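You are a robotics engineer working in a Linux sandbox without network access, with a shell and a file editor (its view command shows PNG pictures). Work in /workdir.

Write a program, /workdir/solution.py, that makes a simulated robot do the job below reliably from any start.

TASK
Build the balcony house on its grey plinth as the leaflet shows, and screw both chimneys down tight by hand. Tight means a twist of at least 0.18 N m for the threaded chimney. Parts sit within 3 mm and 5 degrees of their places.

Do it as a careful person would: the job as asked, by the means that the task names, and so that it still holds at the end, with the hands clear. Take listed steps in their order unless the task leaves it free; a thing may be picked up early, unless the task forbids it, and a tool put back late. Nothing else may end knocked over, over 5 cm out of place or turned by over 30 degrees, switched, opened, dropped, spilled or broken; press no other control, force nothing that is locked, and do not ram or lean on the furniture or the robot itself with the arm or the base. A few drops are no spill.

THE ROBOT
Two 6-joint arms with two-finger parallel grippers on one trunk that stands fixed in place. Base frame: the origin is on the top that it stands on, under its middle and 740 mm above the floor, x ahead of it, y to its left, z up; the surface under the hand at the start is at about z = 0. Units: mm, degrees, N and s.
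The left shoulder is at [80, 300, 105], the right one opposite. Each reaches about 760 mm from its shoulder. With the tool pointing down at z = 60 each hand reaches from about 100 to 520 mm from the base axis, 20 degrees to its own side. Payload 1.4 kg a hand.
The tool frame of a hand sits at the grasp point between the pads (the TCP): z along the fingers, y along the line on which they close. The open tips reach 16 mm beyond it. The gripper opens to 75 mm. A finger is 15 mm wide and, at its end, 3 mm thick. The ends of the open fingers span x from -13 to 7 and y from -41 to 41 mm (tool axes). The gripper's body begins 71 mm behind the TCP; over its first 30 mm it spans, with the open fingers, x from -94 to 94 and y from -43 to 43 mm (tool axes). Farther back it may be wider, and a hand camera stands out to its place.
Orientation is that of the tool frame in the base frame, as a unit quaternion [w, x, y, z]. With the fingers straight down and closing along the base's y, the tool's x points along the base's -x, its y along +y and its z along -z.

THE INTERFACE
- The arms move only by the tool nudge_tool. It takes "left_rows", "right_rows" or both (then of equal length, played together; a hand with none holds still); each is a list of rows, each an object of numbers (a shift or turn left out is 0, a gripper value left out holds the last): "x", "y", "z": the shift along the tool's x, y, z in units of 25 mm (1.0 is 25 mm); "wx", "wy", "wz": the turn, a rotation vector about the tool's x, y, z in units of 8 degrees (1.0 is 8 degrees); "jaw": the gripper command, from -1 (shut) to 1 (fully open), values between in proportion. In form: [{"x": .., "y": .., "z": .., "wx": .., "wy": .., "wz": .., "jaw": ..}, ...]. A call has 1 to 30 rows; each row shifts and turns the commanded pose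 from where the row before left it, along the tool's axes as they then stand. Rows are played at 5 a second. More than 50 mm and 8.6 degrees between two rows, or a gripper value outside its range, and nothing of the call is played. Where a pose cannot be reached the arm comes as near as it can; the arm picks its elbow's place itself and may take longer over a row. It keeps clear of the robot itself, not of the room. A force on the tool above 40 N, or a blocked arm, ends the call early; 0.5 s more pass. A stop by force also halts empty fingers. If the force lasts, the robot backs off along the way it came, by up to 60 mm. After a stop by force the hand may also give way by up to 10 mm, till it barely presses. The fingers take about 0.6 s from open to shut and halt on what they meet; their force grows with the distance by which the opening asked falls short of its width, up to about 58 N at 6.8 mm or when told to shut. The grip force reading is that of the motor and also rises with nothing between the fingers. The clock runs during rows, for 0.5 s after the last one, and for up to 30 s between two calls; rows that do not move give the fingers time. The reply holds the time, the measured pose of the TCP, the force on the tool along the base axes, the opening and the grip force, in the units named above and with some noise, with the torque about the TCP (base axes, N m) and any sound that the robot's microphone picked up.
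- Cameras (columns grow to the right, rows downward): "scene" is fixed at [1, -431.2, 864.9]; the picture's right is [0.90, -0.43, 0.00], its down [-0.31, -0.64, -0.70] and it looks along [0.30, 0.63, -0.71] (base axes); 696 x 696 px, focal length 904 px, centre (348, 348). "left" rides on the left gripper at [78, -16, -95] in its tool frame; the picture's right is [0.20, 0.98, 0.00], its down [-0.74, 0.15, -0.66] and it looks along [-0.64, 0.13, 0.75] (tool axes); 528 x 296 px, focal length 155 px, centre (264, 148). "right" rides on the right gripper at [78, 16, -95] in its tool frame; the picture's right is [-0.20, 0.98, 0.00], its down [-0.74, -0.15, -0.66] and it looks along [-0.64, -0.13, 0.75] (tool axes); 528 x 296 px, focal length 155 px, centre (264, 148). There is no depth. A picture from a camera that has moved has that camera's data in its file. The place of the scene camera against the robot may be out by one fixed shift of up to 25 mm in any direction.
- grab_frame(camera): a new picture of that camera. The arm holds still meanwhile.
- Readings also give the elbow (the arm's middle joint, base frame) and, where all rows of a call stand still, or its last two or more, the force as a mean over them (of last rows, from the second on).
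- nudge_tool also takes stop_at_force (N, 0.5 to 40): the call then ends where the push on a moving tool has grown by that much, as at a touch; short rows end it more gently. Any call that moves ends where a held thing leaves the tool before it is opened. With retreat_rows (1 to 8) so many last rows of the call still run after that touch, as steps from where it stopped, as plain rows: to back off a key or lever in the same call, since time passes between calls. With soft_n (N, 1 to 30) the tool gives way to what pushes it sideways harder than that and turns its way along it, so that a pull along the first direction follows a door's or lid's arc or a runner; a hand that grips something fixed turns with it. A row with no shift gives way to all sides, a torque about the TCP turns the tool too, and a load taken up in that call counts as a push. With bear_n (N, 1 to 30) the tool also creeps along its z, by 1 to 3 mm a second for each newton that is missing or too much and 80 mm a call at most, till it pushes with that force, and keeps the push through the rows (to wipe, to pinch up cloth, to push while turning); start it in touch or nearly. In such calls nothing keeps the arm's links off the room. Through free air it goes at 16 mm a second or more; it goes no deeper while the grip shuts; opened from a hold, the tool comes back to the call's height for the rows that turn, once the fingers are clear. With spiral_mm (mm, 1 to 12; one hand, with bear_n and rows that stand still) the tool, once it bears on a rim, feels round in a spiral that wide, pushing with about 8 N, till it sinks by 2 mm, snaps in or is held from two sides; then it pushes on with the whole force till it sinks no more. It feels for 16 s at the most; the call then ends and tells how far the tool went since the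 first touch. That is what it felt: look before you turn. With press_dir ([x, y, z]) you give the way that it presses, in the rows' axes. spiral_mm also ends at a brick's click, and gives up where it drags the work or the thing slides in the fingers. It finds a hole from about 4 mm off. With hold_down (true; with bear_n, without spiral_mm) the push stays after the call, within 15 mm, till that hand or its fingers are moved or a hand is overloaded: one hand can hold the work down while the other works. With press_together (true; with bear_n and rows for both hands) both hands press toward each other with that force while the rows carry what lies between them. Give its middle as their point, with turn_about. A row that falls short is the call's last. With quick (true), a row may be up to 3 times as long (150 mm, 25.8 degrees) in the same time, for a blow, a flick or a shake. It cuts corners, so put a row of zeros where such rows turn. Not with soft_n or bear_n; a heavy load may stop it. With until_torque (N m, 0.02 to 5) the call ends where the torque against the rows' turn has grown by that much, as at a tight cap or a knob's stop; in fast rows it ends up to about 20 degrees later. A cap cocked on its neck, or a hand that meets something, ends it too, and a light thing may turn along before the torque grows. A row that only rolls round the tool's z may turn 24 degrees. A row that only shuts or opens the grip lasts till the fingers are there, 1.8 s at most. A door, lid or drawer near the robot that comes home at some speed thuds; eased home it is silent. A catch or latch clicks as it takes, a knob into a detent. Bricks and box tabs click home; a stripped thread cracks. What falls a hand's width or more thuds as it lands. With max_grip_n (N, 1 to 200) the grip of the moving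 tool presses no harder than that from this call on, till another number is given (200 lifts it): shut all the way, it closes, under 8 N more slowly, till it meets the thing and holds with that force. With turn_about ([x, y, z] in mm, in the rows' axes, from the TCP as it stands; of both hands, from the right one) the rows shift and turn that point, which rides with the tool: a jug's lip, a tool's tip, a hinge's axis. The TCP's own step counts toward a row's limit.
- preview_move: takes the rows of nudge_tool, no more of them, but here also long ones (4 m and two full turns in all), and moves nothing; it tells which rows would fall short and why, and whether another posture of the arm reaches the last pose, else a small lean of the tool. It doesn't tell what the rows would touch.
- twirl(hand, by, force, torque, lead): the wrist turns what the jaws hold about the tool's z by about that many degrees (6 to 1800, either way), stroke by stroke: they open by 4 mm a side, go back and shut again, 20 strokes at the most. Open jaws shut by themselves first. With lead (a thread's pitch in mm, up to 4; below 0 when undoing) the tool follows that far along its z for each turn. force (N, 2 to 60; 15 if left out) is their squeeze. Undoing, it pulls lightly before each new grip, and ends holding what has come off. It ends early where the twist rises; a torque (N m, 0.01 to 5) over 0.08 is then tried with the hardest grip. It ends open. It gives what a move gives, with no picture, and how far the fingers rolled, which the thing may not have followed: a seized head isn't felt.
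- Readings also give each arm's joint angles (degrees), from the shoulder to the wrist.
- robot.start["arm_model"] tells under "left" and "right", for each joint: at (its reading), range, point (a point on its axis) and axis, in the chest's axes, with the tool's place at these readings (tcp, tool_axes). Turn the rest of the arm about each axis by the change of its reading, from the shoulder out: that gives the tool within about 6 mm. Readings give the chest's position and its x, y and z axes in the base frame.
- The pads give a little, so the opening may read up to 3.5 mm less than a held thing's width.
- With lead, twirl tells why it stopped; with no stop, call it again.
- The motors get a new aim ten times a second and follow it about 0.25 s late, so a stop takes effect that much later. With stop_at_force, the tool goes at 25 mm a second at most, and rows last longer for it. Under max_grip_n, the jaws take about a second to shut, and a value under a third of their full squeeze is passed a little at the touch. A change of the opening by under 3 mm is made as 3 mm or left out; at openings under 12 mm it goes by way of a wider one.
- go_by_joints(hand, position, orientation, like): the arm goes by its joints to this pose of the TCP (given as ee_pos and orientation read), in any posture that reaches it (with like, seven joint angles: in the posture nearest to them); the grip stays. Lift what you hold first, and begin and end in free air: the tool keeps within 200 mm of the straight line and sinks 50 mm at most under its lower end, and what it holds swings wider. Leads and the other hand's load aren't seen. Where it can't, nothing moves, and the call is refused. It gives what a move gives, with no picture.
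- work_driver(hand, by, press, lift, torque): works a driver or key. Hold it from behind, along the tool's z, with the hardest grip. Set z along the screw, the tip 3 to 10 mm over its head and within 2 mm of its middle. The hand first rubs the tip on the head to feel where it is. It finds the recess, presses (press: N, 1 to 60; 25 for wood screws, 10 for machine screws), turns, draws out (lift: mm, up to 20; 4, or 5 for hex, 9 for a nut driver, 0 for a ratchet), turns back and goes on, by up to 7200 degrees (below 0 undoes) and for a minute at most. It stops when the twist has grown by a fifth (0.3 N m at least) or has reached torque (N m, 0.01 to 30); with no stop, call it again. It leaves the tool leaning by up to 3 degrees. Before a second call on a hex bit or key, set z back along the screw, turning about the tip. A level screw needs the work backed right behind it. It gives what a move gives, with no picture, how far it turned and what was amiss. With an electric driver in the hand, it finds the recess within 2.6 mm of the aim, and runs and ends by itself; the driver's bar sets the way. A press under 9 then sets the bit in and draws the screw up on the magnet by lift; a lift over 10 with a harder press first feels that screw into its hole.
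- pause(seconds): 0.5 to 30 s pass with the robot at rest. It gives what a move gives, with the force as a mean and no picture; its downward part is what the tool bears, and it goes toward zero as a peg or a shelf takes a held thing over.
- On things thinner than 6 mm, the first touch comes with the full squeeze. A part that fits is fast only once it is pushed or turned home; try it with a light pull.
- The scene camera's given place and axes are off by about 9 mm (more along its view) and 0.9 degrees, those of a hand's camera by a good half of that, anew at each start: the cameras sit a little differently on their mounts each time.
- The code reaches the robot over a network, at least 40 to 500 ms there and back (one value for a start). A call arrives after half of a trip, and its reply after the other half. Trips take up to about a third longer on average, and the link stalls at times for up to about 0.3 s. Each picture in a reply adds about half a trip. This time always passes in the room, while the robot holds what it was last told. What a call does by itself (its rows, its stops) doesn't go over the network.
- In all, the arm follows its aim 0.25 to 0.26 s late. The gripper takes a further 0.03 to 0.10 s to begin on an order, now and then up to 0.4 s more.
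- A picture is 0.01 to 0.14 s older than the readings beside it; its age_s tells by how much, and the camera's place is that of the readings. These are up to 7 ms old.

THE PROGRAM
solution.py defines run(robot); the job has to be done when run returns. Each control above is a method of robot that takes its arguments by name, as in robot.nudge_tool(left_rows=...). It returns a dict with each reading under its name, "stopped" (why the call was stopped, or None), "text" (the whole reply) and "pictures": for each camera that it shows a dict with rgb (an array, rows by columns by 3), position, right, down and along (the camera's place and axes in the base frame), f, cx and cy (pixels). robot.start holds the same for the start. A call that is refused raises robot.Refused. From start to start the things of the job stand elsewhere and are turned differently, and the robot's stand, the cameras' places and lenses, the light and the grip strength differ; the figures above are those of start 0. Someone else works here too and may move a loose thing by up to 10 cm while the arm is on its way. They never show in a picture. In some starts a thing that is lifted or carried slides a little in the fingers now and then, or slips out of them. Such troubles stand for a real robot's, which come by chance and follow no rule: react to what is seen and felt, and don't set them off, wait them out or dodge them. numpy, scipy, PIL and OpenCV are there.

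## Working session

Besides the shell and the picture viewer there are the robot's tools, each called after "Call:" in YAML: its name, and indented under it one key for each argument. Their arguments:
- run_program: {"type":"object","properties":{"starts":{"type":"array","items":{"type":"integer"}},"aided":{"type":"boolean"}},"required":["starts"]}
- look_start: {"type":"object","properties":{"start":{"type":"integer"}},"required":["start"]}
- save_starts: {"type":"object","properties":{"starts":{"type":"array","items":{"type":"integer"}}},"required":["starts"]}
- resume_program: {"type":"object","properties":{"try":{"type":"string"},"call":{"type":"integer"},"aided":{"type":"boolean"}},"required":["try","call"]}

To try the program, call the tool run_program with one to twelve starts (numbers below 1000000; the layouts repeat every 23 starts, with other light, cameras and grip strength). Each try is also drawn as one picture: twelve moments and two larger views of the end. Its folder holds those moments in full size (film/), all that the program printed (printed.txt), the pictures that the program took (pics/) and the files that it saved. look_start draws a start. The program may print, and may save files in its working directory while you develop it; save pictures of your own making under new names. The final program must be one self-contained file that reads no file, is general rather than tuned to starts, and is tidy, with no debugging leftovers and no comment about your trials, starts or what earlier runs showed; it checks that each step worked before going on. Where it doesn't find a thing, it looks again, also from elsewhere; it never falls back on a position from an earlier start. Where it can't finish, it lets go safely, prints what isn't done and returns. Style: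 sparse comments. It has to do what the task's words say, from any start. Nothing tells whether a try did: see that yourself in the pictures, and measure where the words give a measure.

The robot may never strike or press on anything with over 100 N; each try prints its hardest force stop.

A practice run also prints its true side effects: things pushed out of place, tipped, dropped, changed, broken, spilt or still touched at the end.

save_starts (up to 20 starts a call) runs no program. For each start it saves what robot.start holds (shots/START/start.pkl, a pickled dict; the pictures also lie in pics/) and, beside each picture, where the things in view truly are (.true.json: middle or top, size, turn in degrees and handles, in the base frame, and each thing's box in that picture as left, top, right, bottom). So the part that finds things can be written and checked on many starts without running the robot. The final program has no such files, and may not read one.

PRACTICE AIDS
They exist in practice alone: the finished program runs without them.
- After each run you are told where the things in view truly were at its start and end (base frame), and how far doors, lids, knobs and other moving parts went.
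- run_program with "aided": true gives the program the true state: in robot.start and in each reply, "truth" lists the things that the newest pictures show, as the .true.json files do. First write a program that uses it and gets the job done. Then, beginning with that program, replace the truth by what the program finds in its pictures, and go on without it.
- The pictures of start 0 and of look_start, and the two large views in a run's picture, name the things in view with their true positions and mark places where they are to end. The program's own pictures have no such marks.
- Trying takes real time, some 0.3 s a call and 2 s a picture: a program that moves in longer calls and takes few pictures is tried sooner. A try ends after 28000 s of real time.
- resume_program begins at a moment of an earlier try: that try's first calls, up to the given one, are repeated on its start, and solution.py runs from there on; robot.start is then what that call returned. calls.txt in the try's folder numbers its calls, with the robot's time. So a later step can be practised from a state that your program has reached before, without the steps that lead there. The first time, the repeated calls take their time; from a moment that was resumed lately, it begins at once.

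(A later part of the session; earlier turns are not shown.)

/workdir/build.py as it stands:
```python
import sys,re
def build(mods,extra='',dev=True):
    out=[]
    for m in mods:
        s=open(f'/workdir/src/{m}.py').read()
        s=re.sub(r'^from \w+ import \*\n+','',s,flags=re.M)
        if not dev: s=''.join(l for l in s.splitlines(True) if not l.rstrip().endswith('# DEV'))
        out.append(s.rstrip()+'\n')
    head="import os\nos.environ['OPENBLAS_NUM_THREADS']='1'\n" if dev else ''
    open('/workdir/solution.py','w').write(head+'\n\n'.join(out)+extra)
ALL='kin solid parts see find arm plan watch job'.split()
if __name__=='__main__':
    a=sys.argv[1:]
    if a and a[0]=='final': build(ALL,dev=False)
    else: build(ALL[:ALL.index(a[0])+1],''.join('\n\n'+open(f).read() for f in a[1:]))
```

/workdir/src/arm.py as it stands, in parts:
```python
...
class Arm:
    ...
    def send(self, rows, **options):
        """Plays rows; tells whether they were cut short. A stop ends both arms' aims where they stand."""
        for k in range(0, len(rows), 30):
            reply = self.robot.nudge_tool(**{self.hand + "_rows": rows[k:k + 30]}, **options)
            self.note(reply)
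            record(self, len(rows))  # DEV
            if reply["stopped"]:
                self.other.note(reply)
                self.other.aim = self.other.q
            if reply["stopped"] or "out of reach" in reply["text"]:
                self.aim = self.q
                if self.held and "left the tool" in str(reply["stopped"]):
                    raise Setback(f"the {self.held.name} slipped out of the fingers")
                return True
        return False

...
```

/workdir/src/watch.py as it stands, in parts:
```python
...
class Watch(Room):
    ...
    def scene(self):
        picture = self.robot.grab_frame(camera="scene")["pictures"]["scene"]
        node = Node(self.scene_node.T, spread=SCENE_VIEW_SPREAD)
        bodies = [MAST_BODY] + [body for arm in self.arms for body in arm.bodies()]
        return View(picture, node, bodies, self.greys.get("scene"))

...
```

Call:
run_program:
  starts: [105,106,107,109,110,111,112,113,114,115,116,123]

```text
start 105: the program ran to its end; ended at 511 s after 260 calls; force stops 1, the hardest at 47 N; side effects: none; picture: runs/031_start105/film.png
truly, at the start (base frame, mm): house plinth middle [412.0, -198.0, 106.0], turned 57.0 degrees; ground storey middle [142.0, 91.0, 35.0], turned -96.0 degrees; balcony floor middle [283.0, 15.0, 9.0], turned 30.0 degrees; upper storey middle [542.0, 107.0, 36.0], turned -20.0 degrees; tiled roof middle [326.0, 234.0, 18.0], turned -86.0 degrees; house door middle [430.0, -405.0, 38.0], turned -90.0 degrees; balcony shutter middle [430.0, -347.0, 38.0], turned -90.0 degrees; balcony shutter middle [430.0, -463.0, 38.0], turned -90.0 degrees; baluster middle [418.0, -499.0, 20.0], turned 15.0 degrees; baluster middle [282.0, -262.0, 20.0], turned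 -77.0 degrees; baluster middle [235.0, -399.0, 20.0], turned 28.0 degrees; baluster middle [260.0, -332.0, 20.0], turned 66.0 degrees; handrail middle [426.0, 4.0, 6.0], turned -80.0 degrees; threaded chimney middle [160.0, -216.0, 15.0], turned 9.0 degrees; threaded chimney middle [238.0, -287.0, 15.0], turned 13.0 degrees; lacquer tin middle [490.0, 345.0, 31.0], turned -90.0 degrees
truly, at the end (base frame, mm): house plinth middle [398.0, -198.0, 106.0], turned -15.0 degrees; ground storey middle [140.0, 59.0, 45.0], turned -96.0 degrees; balcony floor middle [73.0, 142.0, 9.0], turned 23.0 degrees; tiled roof middle [327.0, 235.0, 18.0], turned -86.0 degrees; house door middle [430.0, -405.0, 38.0], turned -90.0 degrees; balcony shutter middle [430.0, -347.0, 38.0], turned -90.0 degrees; balcony shutter middle [430.0, -463.0, 38.0], turned -90.0 degrees; baluster middle [418.0, -499.0, 20.0], turned 15.0 degrees; baluster middle [282.0, -262.0, 20.0], turned -77.0 degrees; baluster middle [235.0, -399.0, 20.0], turned 28.0 degrees; baluster middle [260.0, -332.0, 20.0], turned 66.0 degrees; threaded chimney middle [160.0, -216.0, 15.0], turned 9.0 degrees; threaded chimney middle [238.0, -287.0, 15.0], turned 13.0 degrees; bus bonnet middle [222.0, -605.0, 14.0], turned -90.0 degrees; wheel set middle [225.0, -688.0, 20.0], turned -90.0 degrees; wheel set middle [317.0, -688.0, 20.0], turned -90.0 degrees
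Setback: the right arm fell short of its aim
Setback: the right arm fell short of its aim
Setback: the right arm fell short of its aim
Setback: the right arm fell short of its aim
Setback: the right arm fell short of its aim
Setback: the right arm fell short of its aim
Setback: the right arm fell short of its aim
Setback: the right arm fell short of its aim
Setback: the right arm fell short of its aim
Setback: the right arm fell short of its aim
Setback: the right arm fell short of its aim
Setback: the right arm was stopped: stopped in row 2 (right hand): the force on the tool passed its limit at 47 N (the readings are from after the stop); the commanded pose is now the measured one
Setback: the right arm fell short of its aim
Not done: ground storey not fitted, door not fitted, floor not fitted, upper storey not fitted, shutter not fitted, shutter not fitted, baluster not fitted, baluster not fitted, baluster not fitted, baluster not fitted, handrail not fitted, roof not fitted, chimney not fitted, chimney not fitted

start 106: the program ran to its end; ended at 1013 s after 847 calls; force stops 0; side effects: none; picture: runs/031_start106/film.png
truly, at the start (base frame, mm): house plinth middle [368.0, 197.0, 106.0], turned -93.0 degrees; ground storey middle [201.0, 561.0, 35.0], turned 173.0 degrees; balcony floor middle [274.0, 391.0, 9.0], turned 135.0 degrees; upper storey middle [461.0, 388.0, 36.0], turned -82.0 degrees; tiled roof middle [410.0, 606.0, 18.0], turned 98.0 degrees; house door middle [430.0, -5.0, 38.0], turned -90.0 degrees; balcony shutter middle [430.0, 53.0, 38.0], turned -90.0 degrees; balcony shutter middle [430.0, -63.0, 38.0], turned -90.0 degrees; baluster middle [351.0, -123.0, 20.0], turned 25.0 degrees; baluster middle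 [228.0, 17.0, 20.0], turned -69.0 degrees; baluster middle [234.0, 91.0, 20.0], turned -5.0 degrees; baluster middle [482.0, 195.0, 20.0], turned 133.0 degrees; handrail middle [395.0, 400.0, 6.0], turned -91.0 degrees; threaded chimney middle [186.0, 160.0, 15.0], turned -41.0 degrees; threaded chimney middle [253.0, 129.0, 15.0], turned 164.0 degrees; bus bumper middle [407.0, -286.0, 7.0], turned -90.0 degrees
truly, at the end (base frame, mm): house plinth middle [399.0, 203.0, 106.0], turned -56.0 degrees; ground storey middle [422.0, 219.0, 55.0], turned -56.0 degrees; balcony floor middle [403.0, 206.0, 99.0], turned -56.0 degrees; upper storey middle [422.0, 219.0, 133.0], turned -56.0 degrees; tiled roof middle [422.0, 219.0, 187.0], turned -55.0 degrees; house door middle [409.0, 211.0, 57.0], turned -57.0 degrees; balcony shutter middle [392.0, 235.0, 133.0], turned -56.0 degrees; balcony shutter middle [427.0, 186.0, 133.0], turned -56.0 degrees; baluster middle [403.0, 139.0, 118.0], turned 41.0 degrees; baluster middle [362.0, 200.0, 118.0], turned -32.0 degrees; baluster middle [342.0, 230.0, 118.0], turned 4.0 degrees; baluster middle [382.0, 170.0, 118.0], turned 99.0 degrees; handrail middle [372.0, 185.0, 135.0], turned -56.0 degrees; threaded chimney middle [447.0, 182.0, 220.0], turned 30.0 degrees; threaded chimney middle [397.0, 256.0, 220.0], turned 122.0 degrees; wheel set middle [225.0, -288.0, 20.0], turned -90.0 degrees
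The house is built and both chimneys are tight.

start 107: the program ran to its end; ended at 1324 s after 832 calls; force stops 0; side effects: none; picture: runs/031_start107/film.png
truly, at the start (base frame, mm): house plinth middle [338.0, -190.0, 106.0], turned -94.0 degrees; ground storey middle [114.0, -45.0, 35.0], turned 85.0 degrees; balcony floor middle [312.0, 5.0, 9.0], turned -90.0 degrees; upper storey middle [470.0, 8.0, 36.0], turned -99.0 degrees; tiled roof middle [401.0, 199.0, 18.0], turned -128.0 degrees; house door middle [430.0, -405.0, 38.0], turned -90.0 degrees; balcony shutter middle [430.0, -347.0, 38.0], turned -90.0 degrees; balcony shutter middle [430.0, -463.0, 38.0], turned -90.0 degrees; baluster middle [167.0, -341.0, 20.0], turned -171.0 degrees; baluster middle [488.0, -267.0, 20.0], turned -130.0 degrees; baluster middle [235.0, -200.0, 20.0], turned 101.0 degrees; baluster middle [490.0, -235.0, 20.0], turned -168.0 degrees; handrail middle [398.0, 12.0, 6.0], turned -85.0 degrees; threaded chimney middle [180.0, -161.0, 15.0], turned -97.0 degrees; threaded chimney middle [188.0, -258.0, 15.0], turned 87.0 degrees; lacquer tin middle [490.0, 345.0, 31.0], turned -90.0 degrees
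truly, at the end (base frame, mm): house plinth middle [395.0, -190.0, 106.0], turned -125.0 degrees; ground storey middle [418.0, -206.0, 55.0], turned -126.0 degrees; balcony floor middle [398.0, -193.0, 99.0], turned -125.0 degrees; upper storey middle [418.0, -206.0, 133.0], turned -125.0 degrees; tiled roof middle [416.0, -207.0, 187.0], turned -125.0 degrees; house door middle [405.0, -198.0, 57.0], turned -126.0 degrees; balcony shutter middle [422.0, -173.0, 133.0], turned -125.0 degrees; balcony shutter middle [387.0, -222.0, 133.0], turned -125.0 degrees; baluster middle [336.0, -216.0, 118.0], turned 48.0 degrees; baluster middle [358.0, -186.0, 118.0], turned -128.0 degrees; baluster middle [377.0, -157.0, 118.0], turned 176.0 degrees; baluster middle [399.0, -128.0, 118.0], turned 76.0 degrees; handrail middle [367.0, -172.0, 135.0], turned -126.0 degrees; threaded chimney middle [444.0, -170.0, 220.0], turned -118.0 degrees; threaded chimney middle [391.0, -243.0, 220.0], turned 140.0 degrees; bus bonnet middle [222.0, -605.0, 14.0], turned -90.0 degrees
The house is built and both chimneys are tight.

start 109: the program ran to its end; ended at 1218 s after 929 calls; force stops 0; side effects: none; picture: runs/031_start109/film.png
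truly, at the start (base frame, mm): house plinth middle [385.0, 102.0, 106.0], turned -92.0 degrees; ground storey middle [271.0, 468.0, 35.0], turned 158.0 degrees; balcony floor middle [307.0, 310.0, 9.0], turned -93.0 degrees; upper storey middle [471.0, 292.0, 36.0], turned -90.0 degrees; tiled roof middle [593.0, 463.0, 18.0], turned 164.0 degrees; house door middle [430.0, -105.0, 38.0], turned -90.0 degrees; balcony shutter middle [430.0, -47.0, 38.0], turned -90.0 degrees; balcony shutter middle [430.0, -163.0, 38.0], turned -90.0 degrees; baluster middle [498.0, -207.0, 20.0], turned -130.0 degrees; baluster middle [278.0, 138.0, 20.0], turned 19.0 degrees; baluster middle [491.0, 112.0, 20.0], turned 45.0 degrees; baluster middle [473.0, -4.0, 20.0], turned 87.0 degrees; handrail middle [396.0, 290.0, 6.0], turned 84.0 degrees; threaded chimney middle [160.0, 89.0, 15.0], turned 148.0 degrees; threaded chimney middle [191.0, 25.0, 15.0], turned 91.0 degrees; bus roof middle [380.0, -305.0, 13.0], turned 0.0 degrees
truly, at the end (base frame, mm): house plinth middle [382.0, 96.0, 106.0], turned -74.0 degrees; ground storey middle [409.0, 103.0, 55.0], turned -74.0 degrees; balcony floor middle [387.0, 97.0, 99.0], turned -74.0 degrees; upper storey middle [409.0, 104.0, 133.0], turned -75.0 degrees; tiled roof middle [409.0, 103.0, 187.0], turned 105.0 degrees; house door middle [395.0, 98.0, 57.0], turned -74.0 degrees; balcony shutter middle [386.0, 129.0, 133.0], turned -75.0 degrees; balcony shutter middle [402.0, 71.0, 133.0], turned -74.0 degrees; baluster middle [366.0, 35.0, 118.0], turned -109.0 degrees; baluster middle [337.0, 139.0, 118.0], turned 12.0 degrees; baluster middle [347.0, 105.0, 118.0], turned 53.0 degrees; baluster middle [356.0,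 70.0, 118.0], turned 81.0 degrees; handrail middle [352.0, 87.0, 135.0], turned 106.0 degrees; threaded chimney middle [422.0, 61.0, 220.0], turned 149.0 degrees; threaded chimney middle [397.0, 147.0, 220.0], turned 146.0 degrees; bus chassis middle [215.0, -580.0, 19.0], turned -90.0 degrees
Setback: the chimney is not where it was
The house is built and both chimneys are tight.

start 110: the program ran to its end; ended at 1098 s after 868 calls; force stops 0; side effects: none; picture: runs/031_start110/film.png
truly, at the start (base frame, mm): house plinth middle [353.0, 82.0, 106.0], turned -71.0 degrees; ground storey middle [180.0, 473.0, 35.0], turned 131.0 degrees; balcony floor middle [313.0, 306.0, 9.0], turned 18.0 degrees; upper storey middle [513.0, 414.0, 36.0], turned 27.0 degrees; tiled roof middle [359.0, 522.0, 18.0], turned 77.0 degrees; house door middle [430.0, -105.0, 38.0], turned -90.0 degrees; balcony shutter middle [430.0, -47.0, 38.0], turned -90.0 degrees; balcony shutter middle [430.0, -163.0, 38.0], turned -90.0 degrees; baluster middle [341.0, 212.0, 20.0], turned -137.0 degrees; baluster middle [205.0, 167.0, 20.0], turned -24.0 degrees; baluster middle [243.0, 47.0, 20.0], turned 88.0 degrees; baluster middle [253.0, -158.0, 20.0], turned -77.0 degrees; handrail middle [486.0, 241.0, 6.0], turned -90.0 degrees; threaded chimney middle [198.0, 96.0, 15.0], turned 52.0 degrees; threaded chimney middle [148.0, 85.0, 15.0], turned 82.0 degrees; bus roof middle [380.0, -305.0, 13.0], turned 0.0 degrees
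truly, at the end (base frame, mm): house plinth middle [353.0, 83.0, 106.0], turned -71.0 degrees; ground storey middle [380.0, 91.0, 55.0], turned -71.0 degrees; balcony floor middle [358.0, 85.0, 99.0], turned -71.0 degrees; upper storey middle [379.0, 92.0, 133.0], turned -71.0 degrees; tiled roof middle [380.0, 93.0, 187.0], turned -71.0 degrees; house door middle [366.0, 86.0, 57.0], turned -71.0 degrees; balcony shutter middle [356.0, 115.0, 133.0], turned -71.0 degrees; balcony shutter middle [375.0, 60.0, 133.0], turned -71.0 degrees; baluster middle [305.0, 125.0, 118.0], turned -134.0 degrees; baluster middle [328.0, 56.0, 118.0], turned -68.0 degrees; baluster middle [317.0, 91.0, 118.0], turned 81.0 degrees; baluster middle [340.0, 22.0, 118.0], turned -70.0 degrees; handrail middle [323.0, 73.0, 135.0], turned -71.0 degrees; threaded chimney middle [365.0, 134.0, 220.0], turned 18.0 degrees; threaded chimney middle [394.0, 49.0, 220.0], turned 151.0 degrees; bus chassis middle [215.0, -580.0, 19.0], turned -90.0 degrees
Setback: the ground storey slipped out of the fingers
Setback: the floor is not where it was
The house is built and both chimneys are tight.

start 111: the program ran to its end; ended at 1226 s after 884 calls; force stops 0; side effects: none; picture: runs/031_start111/film.png
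truly, at the start (base frame, mm): house plinth middle [445.0, -217.0, 106.0], turned -108.0 degrees; ground storey middle [273.0, 269.0, 35.0], turned 137.0 degrees; balcony floor middle [266.0, -21.0, 9.0], turned -97.0 degrees; upper storey middle [479.0, -11.0, 36.0], turned 70.0 degrees; tiled roof middle [525.0, 189.0, 18.0], turned 152.0 degrees; house door middle [430.0, -405.0, 38.0], turned -90.0 degrees; balcony shutter middle [430.0, -347.0, 38.0], turned -90.0 degrees; balcony shutter middle [430.0, -463.0, 38.0], turned -90.0 degrees; baluster middle [224.0, -509.0, 20.0], turned -92.0 degrees; baluster middle [308.0, -326.0, 20.0], turned 136.0 degrees; baluster middle [394.0, -520.0, 20.0], turned 128.0 degrees; baluster middle [512.0, -397.0, 20.0], turned 162.0 degrees; handrail middle [374.0, 3.0, 6.0], turned -84.0 degrees; threaded chimney middle [276.0, -185.0, 15.0], turned 98.0 degrees; threaded chimney middle [242.0, -371.0, 15.0], turned -32.0 degrees; bus bonnet middle [222.0, -605.0, 14.0], turned -90.0 degrees
truly, at the end (base frame, mm): house plinth middle [420.0, -197.0, 106.0], turned -126.0 degrees; ground storey middle [443.0, -213.0, 55.0], turned -126.0 degrees; balcony floor middle [424.0, -199.0, 99.0], turned -126.0 degrees; upper storey middle [442.0, -212.0, 133.0], turned -126.0 degrees; tiled roof middle [442.0, -213.0, 187.0], turned 54.0 degrees; house door middle [432.0, -204.0, 57.0], turned -126.0 degrees; balcony shutter middle [446.0, -179.0, 133.0], turned -126.0 degrees; balcony shutter middle [411.0, -227.0, 133.0], turned -126.0 degrees; baluster middle [363.0, -221.0, 118.0], turned -162.0 degrees; baluster middle [425.0, -134.0, 118.0], turned -143.0 degrees; baluster middle [383.0, -192.0, 118.0], turned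 38.0 degrees; baluster middle [405.0, -163.0, 118.0], turned -148.0 degrees; handrail middle [394.0, -178.0, 135.0], turned -126.0 degrees; threaded chimney middle [469.0, -177.0, 220.0], turned 105.0 degrees; threaded chimney middle [416.0, -250.0, 220.0], turned -82.0 degrees; bus bonnet middle [222.0, -605.0, 14.0], turned -90.0 degrees
Setback: the right arm fell short of its aim
The house is built and both chimneys are tight.

start 112: the program ran to its end; ended at 1021 s after 834 calls; force stops 0; side effects: none; picture: runs/031_start112/film.png
truly, at the start (base frame, mm): house plinth middle [402.0, 219.0, 106.0], turned -93.0 degrees; ground storey middle [279.0, 659.0, 35.0], turned -66.0 degrees; balcony floor middle [216.0, 393.0, 9.0], turned 98.0 degrees; upper storey middle [418.0, 444.0, 36.0], turned 27.0 degrees; tiled roof middle [531.0, 576.0, 18.0], turned 3.0 degrees; house door middle [430.0, -5.0, 38.0], turned -90.0 degrees; balcony shutter middle [430.0, 53.0, 38.0], turned -90.0 degrees; balcony shutter middle [430.0, -63.0, 38.0], turned -90.0 degrees; baluster middle [273.0, 182.0, 20.0], turned -117.0 degrees; baluster middle [235.0, 161.0, 20.0], turned -60.0 degrees; baluster middle [272.0, 75.0, 20.0], turned 136.0 degrees; baluster middle [502.0, -38.0, 20.0], turned 71.0 degrees; handrail middle [500.0, 222.0, 6.0], turned 82.0 degrees; threaded chimney middle [297.0, 266.0, 15.0], turned -108.0 degrees; threaded chimney middle [248.0, 20.0, 15.0], turned 105.0 degrees; bus bumper middle [407.0, -286.0, 7.0], turned -90.0 degrees
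truly, at the end (base frame, mm): house plinth middle [425.0, 214.0, 106.0], turned -53.0 degrees; ground storey middle [446.0, 230.0, 55.0], turned -53.0 degrees; balcony floor middle [428.0, 218.0, 99.0], turned -53.0 degrees; upper storey middle [446.0, 231.0, 133.0], turned -53.0 degrees; tiled roof middle [446.0, 231.0, 187.0], turned -53.0 degrees; house door middle [435.0, 221.0, 57.0], turned -53.0 degrees; balcony shutter middle [415.0, 246.0, 133.0], turned -53.0 degrees; balcony shutter middle [451.0, 199.0, 133.0], turned -53.0 degrees; baluster middle [366.0, 238.0, 118.0], turned 23.0 degrees; baluster middle [387.0, 210.0, 118.0], turned 93.0 degrees; baluster middle [409.0, 181.0, 118.0], turned 160.0 degrees; baluster middle [432.0, 152.0, 118.0], turned 77.0 degrees; handrail middle [398.0, 195.0, 135.0], turned -52.0 degrees; threaded chimney middle [420.0, 266.0, 220.0], turned -95.0 degrees; threaded chimney middle [474.0, 195.0, 220.0], turned 169.0 degrees
The house is built and both chimneys are tight.

start 113: the program ran to its end; ended at 1069 s after 798 calls; force stops 0; side effects: none; picture: runs/031_start113/film.png
truly, at the start (base frame, mm): house plinth middle [413.0, 201.0, 106.0], turned -176.0 degrees; ground storey middle [199.0, 516.0, 35.0], turned 80.0 degrees; balcony floor middle [376.0, 398.0, 9.0], turned -87.0 degrees; upper storey middle [547.0, 550.0, 36.0], turned 112.0 degrees; tiled roof middle [391.0, 596.0, 18.0], turned 111.0 degrees; house door middle [430.0, -5.0, 38.0], turned -90.0 degrees; balcony shutter middle [430.0, 53.0, 38.0], turned -90.0 degrees; balcony shutter middle [430.0, -63.0, 38.0], turned -90.0 degrees; baluster middle [293.0, 12.0, 20.0], turned -14.0 degrees; baluster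 middle [482.0, 82.0, 20.0], turned 43.0 degrees; baluster middle [349.0, -130.0, 20.0], turned -22.0 degrees; baluster middle [455.0, -109.0, 20.0], turned -92.0 degrees; handrail middle [169.0, 228.0, 6.0], turned 86.0 degrees; threaded chimney middle [289.0, 289.0, 15.0], turned -142.0 degrees; threaded chimney middle [245.0, 195.0, 15.0], turned -22.0 degrees; bus bumper middle [407.0, -286.0, 7.0], turned -90.0 degrees
truly, at the end (base frame, mm): house plinth middle [396.0, 205.0, 106.0], turned -164.0 degrees; ground storey middle [404.0, 177.0, 55.0], turned -165.0 degrees; balcony floor middle [397.0, 199.0, 99.0], turned -165.0 degrees; upper storey middle [404.0, 177.0, 133.0], turned -165.0 degrees; tiled roof middle [404.0, 177.0, 187.0], turned 16.0 degrees; house door middle [400.0, 191.0, 57.0], turned -165.0 degrees; balcony shutter middle [428.0, 200.0, 133.0], turned -165.0 degrees; balcony shutter middle [370.0, 183.0, 133.0], turned -164.0 degrees; baluster middle [405.0, 239.0, 118.0], turned -117.0 degrees; baluster middle [439.0, 249.0, 118.0], turned 46.0 degrees; baluster middle [336.0, 221.0, 118.0], turned 57.0 degrees; baluster middle [370.0, 230.0, 118.0], turned -48.0 degrees; handrail middle [388.0, 236.0, 135.0], turned -165.0 degrees; threaded chimney middle [447.0, 190.0, 220.0], turned -114.0 degrees; threaded chimney middle [360.0, 165.0, 220.0], turned 11.0 degrees; bus chassis middle [215.0, -480.0, 19.0], turned -90.0 degrees
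Setback: a part has been moved
Setback: the roof is not where it was
The house is built and both chimneys are tight.

start 114: the program ran to its end; ended at 2917 s after 1342 calls; force stops 1, the hardest at 44 N; side effects: none; picture: runs/031_start114/film.png
truly, at the start (base frame, mm): house plinth middle [425.0, 123.0, 106.0], turned 16.0 degrees; ground storey middle [89.0, 445.0, 35.0], turned 130.0 degrees; balcony floor middle [314.0, 325.0, 9.0], turned -86.0 degrees; upper storey middle [426.0, 319.0, 36.0], turned -107.0 degrees; tiled roof middle [368.0, 531.0, 18.0], turned -90.0 degrees; house door middle [430.0, -105.0, 38.0], turned -90.0 degrees; balcony shutter middle [430.0, -47.0, 38.0], turned -90.0 degrees; balcony shutter middle [430.0, -163.0, 38.0], turned -90.0 degrees; baluster middle [309.0, -164.0, 20.0], turned 96.0 degrees; baluster middle [275.0, 69.0, 20.0], turned -6.0 degrees; baluster middle [492.0, -78.0, 20.0], turned -165.0 degrees; baluster middle [513.0, -145.0, 20.0], turned -69.0 degrees; handrail middle [453.0, -2.0, 6.0], turned -7.0 degrees; threaded chimney middle [216.0, 144.0, 15.0], turned 125.0 degrees; threaded chimney middle [285.0, 206.0, 15.0], turned 13.0 degrees; bus roof middle [380.0, -305.0, 13.0], turned 0.0 degrees
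truly, at the end (base frame, mm): house plinth middle [210.0, 435.0, 72.0], turned -49.0 degrees; ground storey middle [195.0, 410.0, 74.0], turned 131.0 degrees; balcony floor middle [499.0, 107.0, 9.0], turned -89.0 degrees; upper storey middle [529.0, 396.0, 36.0], turned -90.0 degrees; tiled roof middle [445.0, 587.0, 18.0], turned -54.0 degrees; house door middle [430.0, -105.0, 38.0], turned -90.0 degrees; balcony shutter middle [430.0, -47.0, 38.0], turned -90.0 degrees; balcony shutter middle [430.0, -163.0, 38.0], turned -90.0 degrees; baluster middle [326.0, -199.0, 7.0], turned -152.0 degrees; baluster middle [386.0, -5.0, 10.0], turned -162.0 degrees; baluster middle [485.0, -164.0, 7.0], turned 173.0 degrees; baluster middle [513.0, -145.0, 20.0], turned -69.0 degrees; handrail middle [460.0, -19.0, 6.0], turned -29.0 degrees; threaded chimney middle [25.0, -53.0, 15.0], turned -36.0 degrees; bus chassis middle [215.0, -580.0, 19.0], turned -90.0 degrees; lacquer tin middle [495.0, 648.0, 31.0], turned -91.0 degrees
Setback: the ground storey lay where it could not be gripped
Setback: a part has been moved
Setback: the ground storey is not in its place
Setback: the left arm fell short of its aim
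Setback: the left arm fell short of its aim
Setback: the left arm fell short of its aim
Setback: the left arm fell short of its aim
Setback: the left arm fell short of its aim
Setback: the ground storey slipped out of the fingers
Setback: the ground storey could not be reached
Setback: the left arm fell short of its aim
Setback: the left arm fell short of its aim
Setback: the left arm fell short of its aim
Not done: ground storey not fitted, door not fitted, floor not fitted, upper storey not fitted, shutter not fitted, shutter not fitted, baluster not fitted, baluster not fitted, baluster not fitted, baluster not fitted, handrail not fitted, roof not fitted, chimney not fitted, chimney not fitted

start 115: the program ran to its end; ended at 1086 s after 802 calls; force stops 0; side effects: none; picture: runs/031_start115/film.png
truly, at the start (base frame, mm): house plinth middle [428.0, 203.0, 106.0], turned 176.0 degrees; ground storey middle [123.0, 483.0, 35.0], turned 105.0 degrees; balcony floor middle [238.0, 409.0, 9.0], turned -92.0 degrees; upper storey middle [452.0, 362.0, 36.0], turned -54.0 degrees; tiled roof middle [484.0, 558.0, 18.0], turned -113.0 degrees; house door middle [430.0, -5.0, 38.0], turned -90.0 degrees; balcony shutter middle [430.0, 53.0, 38.0], turned -90.0 degrees; balcony shutter middle [430.0, -63.0, 38.0], turned -90.0 degrees; baluster middle [303.0, 235.0, 20.0], turned -113.0 degrees; baluster middle [239.0, 127.0, 20.0], turned -104.0 degrees; baluster middle [501.0, 4.0, 20.0], turned 94.0 degrees; baluster middle [465.0, 81.0, 20.0], turned -96.0 degrees; handrail middle [160.0, 680.0, 6.0], turned -125.0 degrees; threaded chimney middle [216.0, 249.0, 15.0], turned 14.0 degrees; threaded chimney middle [298.0,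 35.0, 15.0], turned -2.0 degrees; bus bumper middle [407.0, -286.0, 7.0], turned -90.0 degrees
truly, at the end (base frame, mm): house plinth middle [425.0, 189.0, 106.0], turned -165.0 degrees; ground storey middle [433.0, 161.0, 55.0], turned -165.0 degrees; balcony floor middle [426.0, 183.0, 99.0], turned -165.0 degrees; upper storey middle [432.0, 162.0, 133.0], turned -165.0 degrees; tiled roof middle [432.0, 162.0, 187.0], turned -165.0 degrees; house door middle [429.0, 176.0, 57.0], turned -165.0 degrees; balcony shutter middle [457.0, 185.0, 133.0], turned -165.0 degrees; balcony shutter middle [399.0, 168.0, 133.0], turned -165.0 degrees; baluster middle [434.0, 224.0, 118.0], turned -84.0 degrees; baluster middle [399.0, 214.0, 118.0], turned 151.0 degrees; baluster middle [364.0, 205.0, 118.0], turned 139.0 degrees; baluster middle [468.0, 233.0, 118.0], turned -103.0 degrees; handrail middle [417.0, 220.0, 135.0], turned -165.0 degrees; threaded chimney middle [389.0, 150.0, 220.0], turned -76.0 degrees; threaded chimney middle [476.0, 173.0, 220.0], turned -74.0 degrees; bus chassis middle [215.0, -480.0, 19.0], turned -90.0 degrees
Setback: the chimney is not where it was
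Not done: shutter not quite home

start 116: the program ran to its end; ended at 1534 s after 1295 calls; force stops 0; side effects: none; picture: runs/031_start116/film.png
truly, at the start (base frame, mm): house plinth middle [384.0, -216.0, 106.0], turned -91.0 degrees; ground storey middle [114.0, -7.0, 35.0], turned 96.0 degrees; balcony floor middle [348.0, 7.0, 9.0], turned -92.0 degrees; upper storey middle [498.0, -169.0, 36.0], turned -94.0 degrees; tiled roof middle [513.0, 127.0, 18.0], turned 30.0 degrees; house door middle [430.0, -405.0, 38.0], turned -90.0 degrees; balcony shutter middle [430.0, -347.0, 38.0], turned -90.0 degrees; balcony shutter middle [430.0, -463.0, 38.0], turned -90.0 degrees; baluster middle [557.0, -494.0, 20.0], turned 163.0 degrees; baluster middle [497.0, -320.0, 20.0], turned -62.0 degrees; baluster middle [271.0, -176.0, 20.0], turned -49.0 degrees; baluster middle [605.0, -444.0, 20.0], turned 168.0 degrees; handrail middle [338.0, 185.0, 6.0], turned 119.0 degrees; threaded chimney middle [244.0, -223.0, 15.0], turned 150.0 degrees; threaded chimney middle [285.0, -363.0, 15.0], turned 92.0 degrees; lacquer tin middle [490.0, 345.0, 31.0], turned -90.0 degrees
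truly, at the end (base frame, mm): house plinth middle [393.0, -204.0, 106.0], turned -126.0 degrees; ground storey middle [416.0, -220.0, 55.0], turned -126.0 degrees; balcony floor middle [397.0, -207.0, 99.0], turned -126.0 degrees; upper storey middle [414.0, -220.0, 133.0], turned -125.0 degrees; tiled roof middle [415.0, -220.0, 187.0], turned 54.0 degrees; house door middle [404.0, -210.0, 57.0], turned -126.0 degrees; balcony shutter middle [419.0, -187.0, 133.0], turned -125.0 degrees; baluster middle [376.0, -170.0, 118.0], turned -44.0 degrees; baluster middle [398.0, -141.0, 118.0], turned -9.0 degrees; baluster middle [356.0, -200.0, 118.0], turned 175.0 degrees; handrail middle [366.0, -185.0, 135.0], turned 54.0 degrees; threaded chimney middle [442.0, -184.0, 220.0], turned 46.0 degrees; threaded chimney middle [389.0, -256.0, 220.0], turned 56.0 degrees; bus bonnet middle [222.0, -605.0, 14.0], turned -90.0 degrees; wheel set middle [225.0, -688.0, 20.0], turned -90.0 degrees; wheel set middle [317.0, -688.0, 20.0], turned -90.0 degrees
Setback: the chimney could not be reached
Setback: the chimney would not go in
Setback: the chimney would not go in
Setback: the chimney would not go in
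The house is built and both chimneys are tight.

start 123: the program ran to its end; ended at 961 s after 741 calls; force stops 0; side effects: none; picture: runs/031_start123/film.png
truly, at the start (base frame, mm): house plinth middle [412.0, 193.0, 106.0], turned -104.0 degrees; ground storey middle [275.0, 684.0, 35.0], turned 70.0 degrees; balcony floor middle [193.0, 438.0, 9.0], turned 67.0 degrees; upper storey middle [433.0, 419.0, 36.0], turned -94.0 degrees; tiled roof middle [546.0, 519.0, 18.0], turned -101.0 degrees; house door middle [430.0, -5.0, 38.0], turned -90.0 degrees; balcony shutter middle [430.0, 53.0, 38.0], turned -90.0 degrees; balcony shutter middle [430.0, -63.0, 38.0], turned -90.0 degrees; baluster middle [306.0, -124.0, 20.0], turned -75.0 degrees; baluster middle [292.0, 190.0, 20.0], turned 43.0 degrees; baluster middle [294.0, 90.0, 20.0], turned -150.0 degrees; baluster middle [241.0, 30.0, 20.0], turned -111.0 degrees; handrail middle [211.0, 207.0, 6.0], turned 77.0 degrees; threaded chimney middle [137.0, 309.0, 15.0], turned 75.0 degrees; threaded chimney middle [282.0, 145.0, 15.0], turned 173.0 degrees; bus bumper middle [407.0, -286.0, 7.0], turned -90.0 degrees
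truly, at the end (base frame, mm): house plinth middle [409.0, 209.0, 106.0], turned -54.0 degrees; ground storey middle [432.0, 226.0, 55.0], turned -54.0 degrees; balcony floor middle [412.0, 212.0, 99.0], turned -54.0 degrees; upper storey middle [430.0, 226.0, 133.0], turned -54.0 degrees; tiled roof middle [432.0, 226.0, 187.0], turned 126.0 degrees; house door middle [419.0, 218.0, 57.0], turned -54.0 degrees; balcony shutter middle [401.0, 241.0, 133.0], turned -54.0 degrees; balcony shutter middle [436.0, 194.0, 133.0], turned -54.0 degrees; baluster middle [414.0, 147.0, 118.0], turned -50.0 degrees; baluster middle [350.0, 234.0, 118.0], turned 15.0 degrees; baluster middle [371.0, 205.0, 118.0], turned -127.0 degrees; baluster middle [392.0, 176.0, 118.0], turned 68.0 degrees; handrail middle [382.0, 191.0, 135.0], turned 126.0 degrees; threaded chimney middle [458.0, 189.0, 220.0], turned 79.0 degrees; threaded chimney middle [405.0, 262.0, 220.0], turned 127.0 degrees
The house is built and both chimneys are tight.
```

View /workdir/runs/031_start105/film.png

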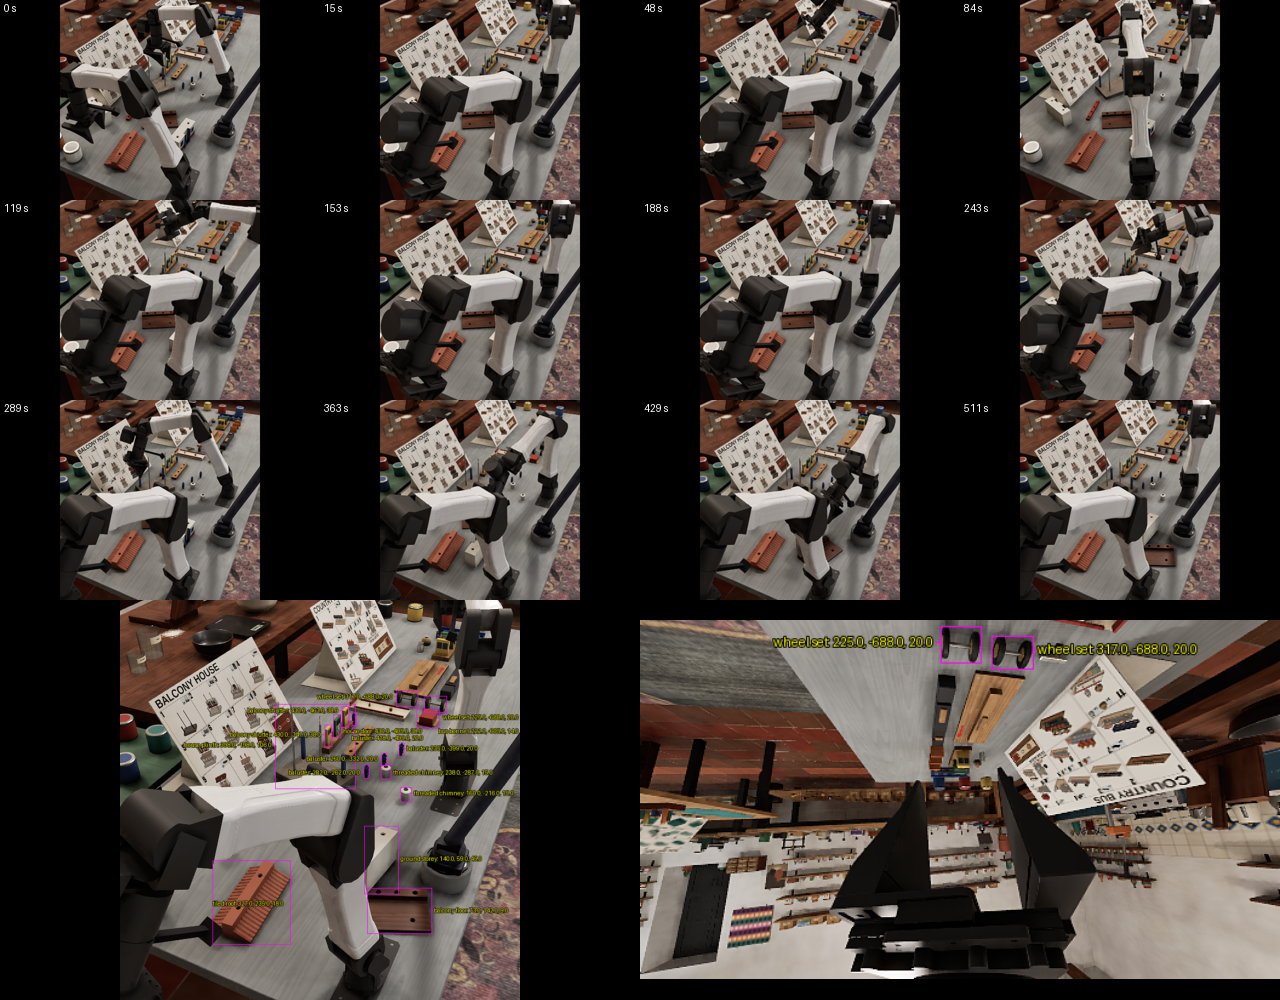

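View /workdir/runs/031_start114/film.png

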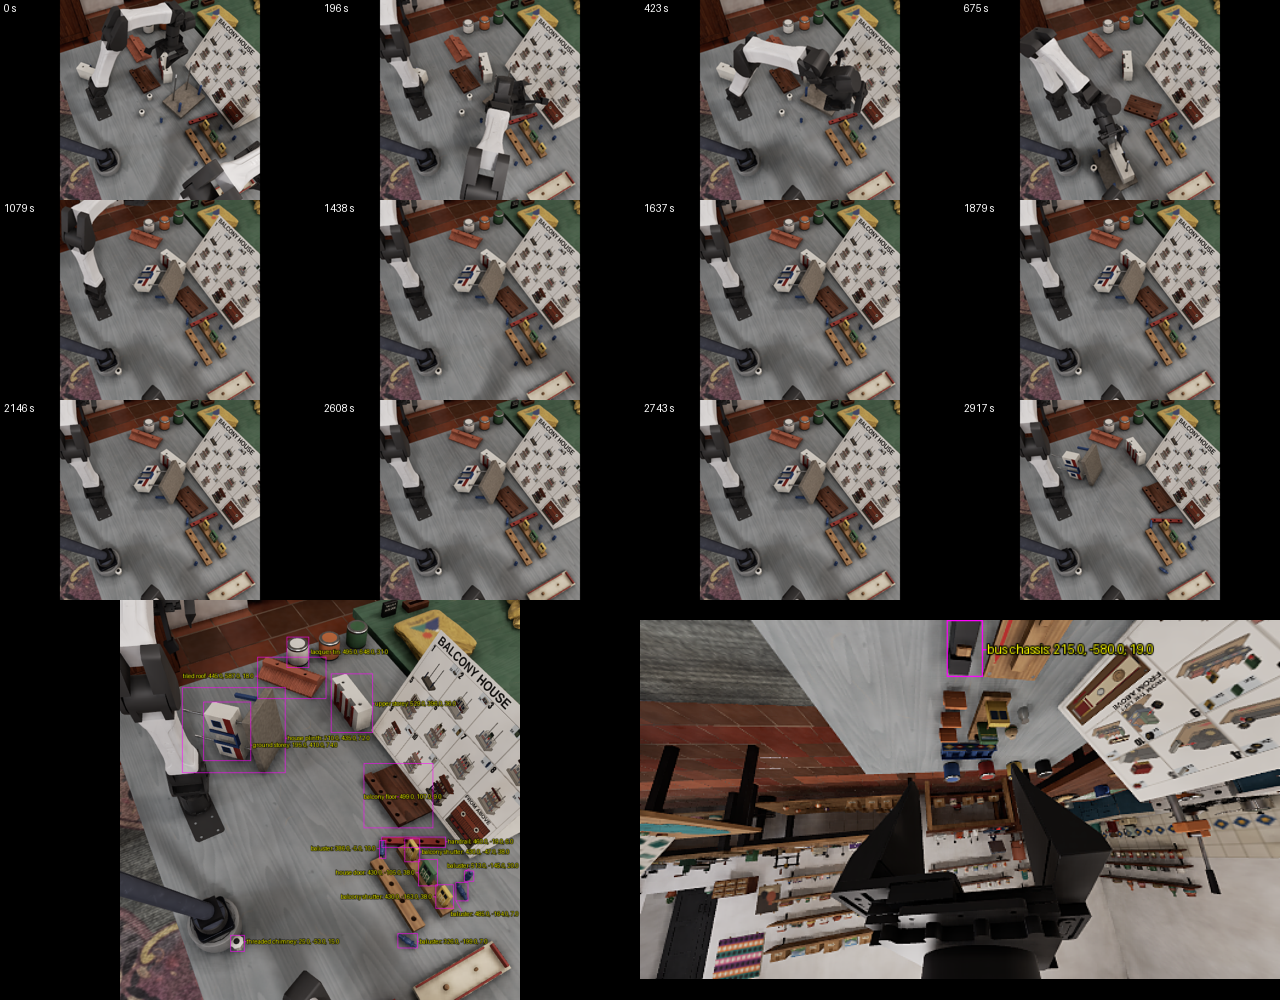

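```bash
cd /workdir; cat seq.py; sed -n 150,260p runs/031_start105/calls.txt | tr '\n' ';' | sed 's/nudge_tool/n/g;s/grab_frame/G/g;s/ s / /g'; ls runs/031_start105/pics | tail -30 | tr '\n' ' '; ls runs/031_start114/pics | wc -l
```

```text
import sys,glob,json,cv2,numpy as np
d,a,b=sys.argv[1],int(sys.argv[2]),int(sys.argv[3]); T=[]
for f in sorted(glob.glob(f'/workdir/runs/{d}/pics/*.png'),key=lambda s:int(s.split('/')[-1].split('_')[0])):
    n=int(f.split('/')[-1].split('_')[0])
    if a<=n<=b:
        im=cv2.imread(f); j=json.load(open(f[:-3]+'json'))
        if im.shape[0]>400: im=np.pad(cv2.resize(im,(296,296)),((0,0),(0,232),(0,0)))
        im=cv2.resize(im,(528,296)); cv2.putText(im,f.split('/')[-1][:-4]+' '+str(np.round(j['position']).astype(int)),(5,18),0,0.55,(0,255,0),2); T.append(im)
while len(T)%3: T.append(0*T[0])
cv2.imwrite('/workdir/v/m.jpg',np.vstack([np.hstack(T[k:k+3]) for k in range(0,len(T),3)]))
150 353.5 n;151 360.4 n;152 363.0 n;153 363.4 G;154 364.9 n;155 366.0 n;156 366.5 G;157 367.1 G;158 367.8 G;159 369.8 n;160 370.9 n;161 372.0 n;162 373.1 n;163 374.3 n;164 375.4 n;165 377.3 n;166 378.8 n;167 379.2 G;168 379.8 G;169 384.6 n;170 385.0 G;171 385.6 G;172 387.9 n;173 389.0 n;174 390.5 n;175 390.9 G;176 396.0 n;177 396.4 G;178 397.9 n;179 399.1 n;180 400.3 n;181 401.4 n;182 402.5 n;183 403.7 n;184 404.9 n;185 406.2 n;186 406.6 G;187 408.9 n;188 409.3 G;189 410.9 n;190 412.0 n;191 413.3 n;192 413.7 G;193 414.3 G;194 416.5 n;195 417.0 G;196 418.7 n;197 419.8 n;198 421.4 n;199 421.9 G;200 424.3 n;201 424.7 G;202 426.2 n;203 427.3 n;204 428.9 n;205 429.3 G;206 431.9 n;207 433.0 n;208 434.5 n;209 434.9 G;210 435.6 G;211 436.2 G;212 438.6 n;213 439.8 n;214 441.3 n;215 441.7 G;216 444.4 n;217 445.5 n;218 447.0 n;219 447.5 G;220 450.3 n;221 450.7 G;222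 452.8 n;223 453.9 n;224 455.6 n;225 456.0 G;226 458.9 n;227 460.0 n;228 461.4 n;229 461.8 G;230 464.3 n;231 465.4 n;232 467.0 n;233 467.4 G;234 469.9 n;235 470.3 G;236 472.1 n;237 473.2 n;238 474.7 n;239 475.1 G;240 478.1 n;241 478.5 G;242 480.1 n;243 481.2 n;244 482.7 n;245 483.1 G;246 483.8 G;247 486.5 n;248 486.9 G;249 488.6 n;250 489.8 n;251 491.3 n;252 491.7 G;253 494.4 n;254 494.8 G;255 496.5 n;256 499.2 n;257 500.6 n;258 502.8 n;259 509.7 n;260 510.8 n;243_right.json 243_right.png 247_right.json 247_right.png 251_right.json 251_right.png 253_right.json 253_right.png 258_right.json 258_right.png 262_right.json 262_right.png 266_right.json 266_right.png 268_right.json 268_right.png 272_right.json 272_right.png 275_right.json 275_right.png 279_right.json 279_right.png 280_right.json 280_right.png 282_right.json 282_right.png 286_right.json 286_right.png 288_right.json 288_right.png 1356
```

```bash
cd /workdir && echo '{"clock":560}' > cfg.json && python build.py job dev.py && python seq.py 031_start114 0 26
```

```text
(no output)
```

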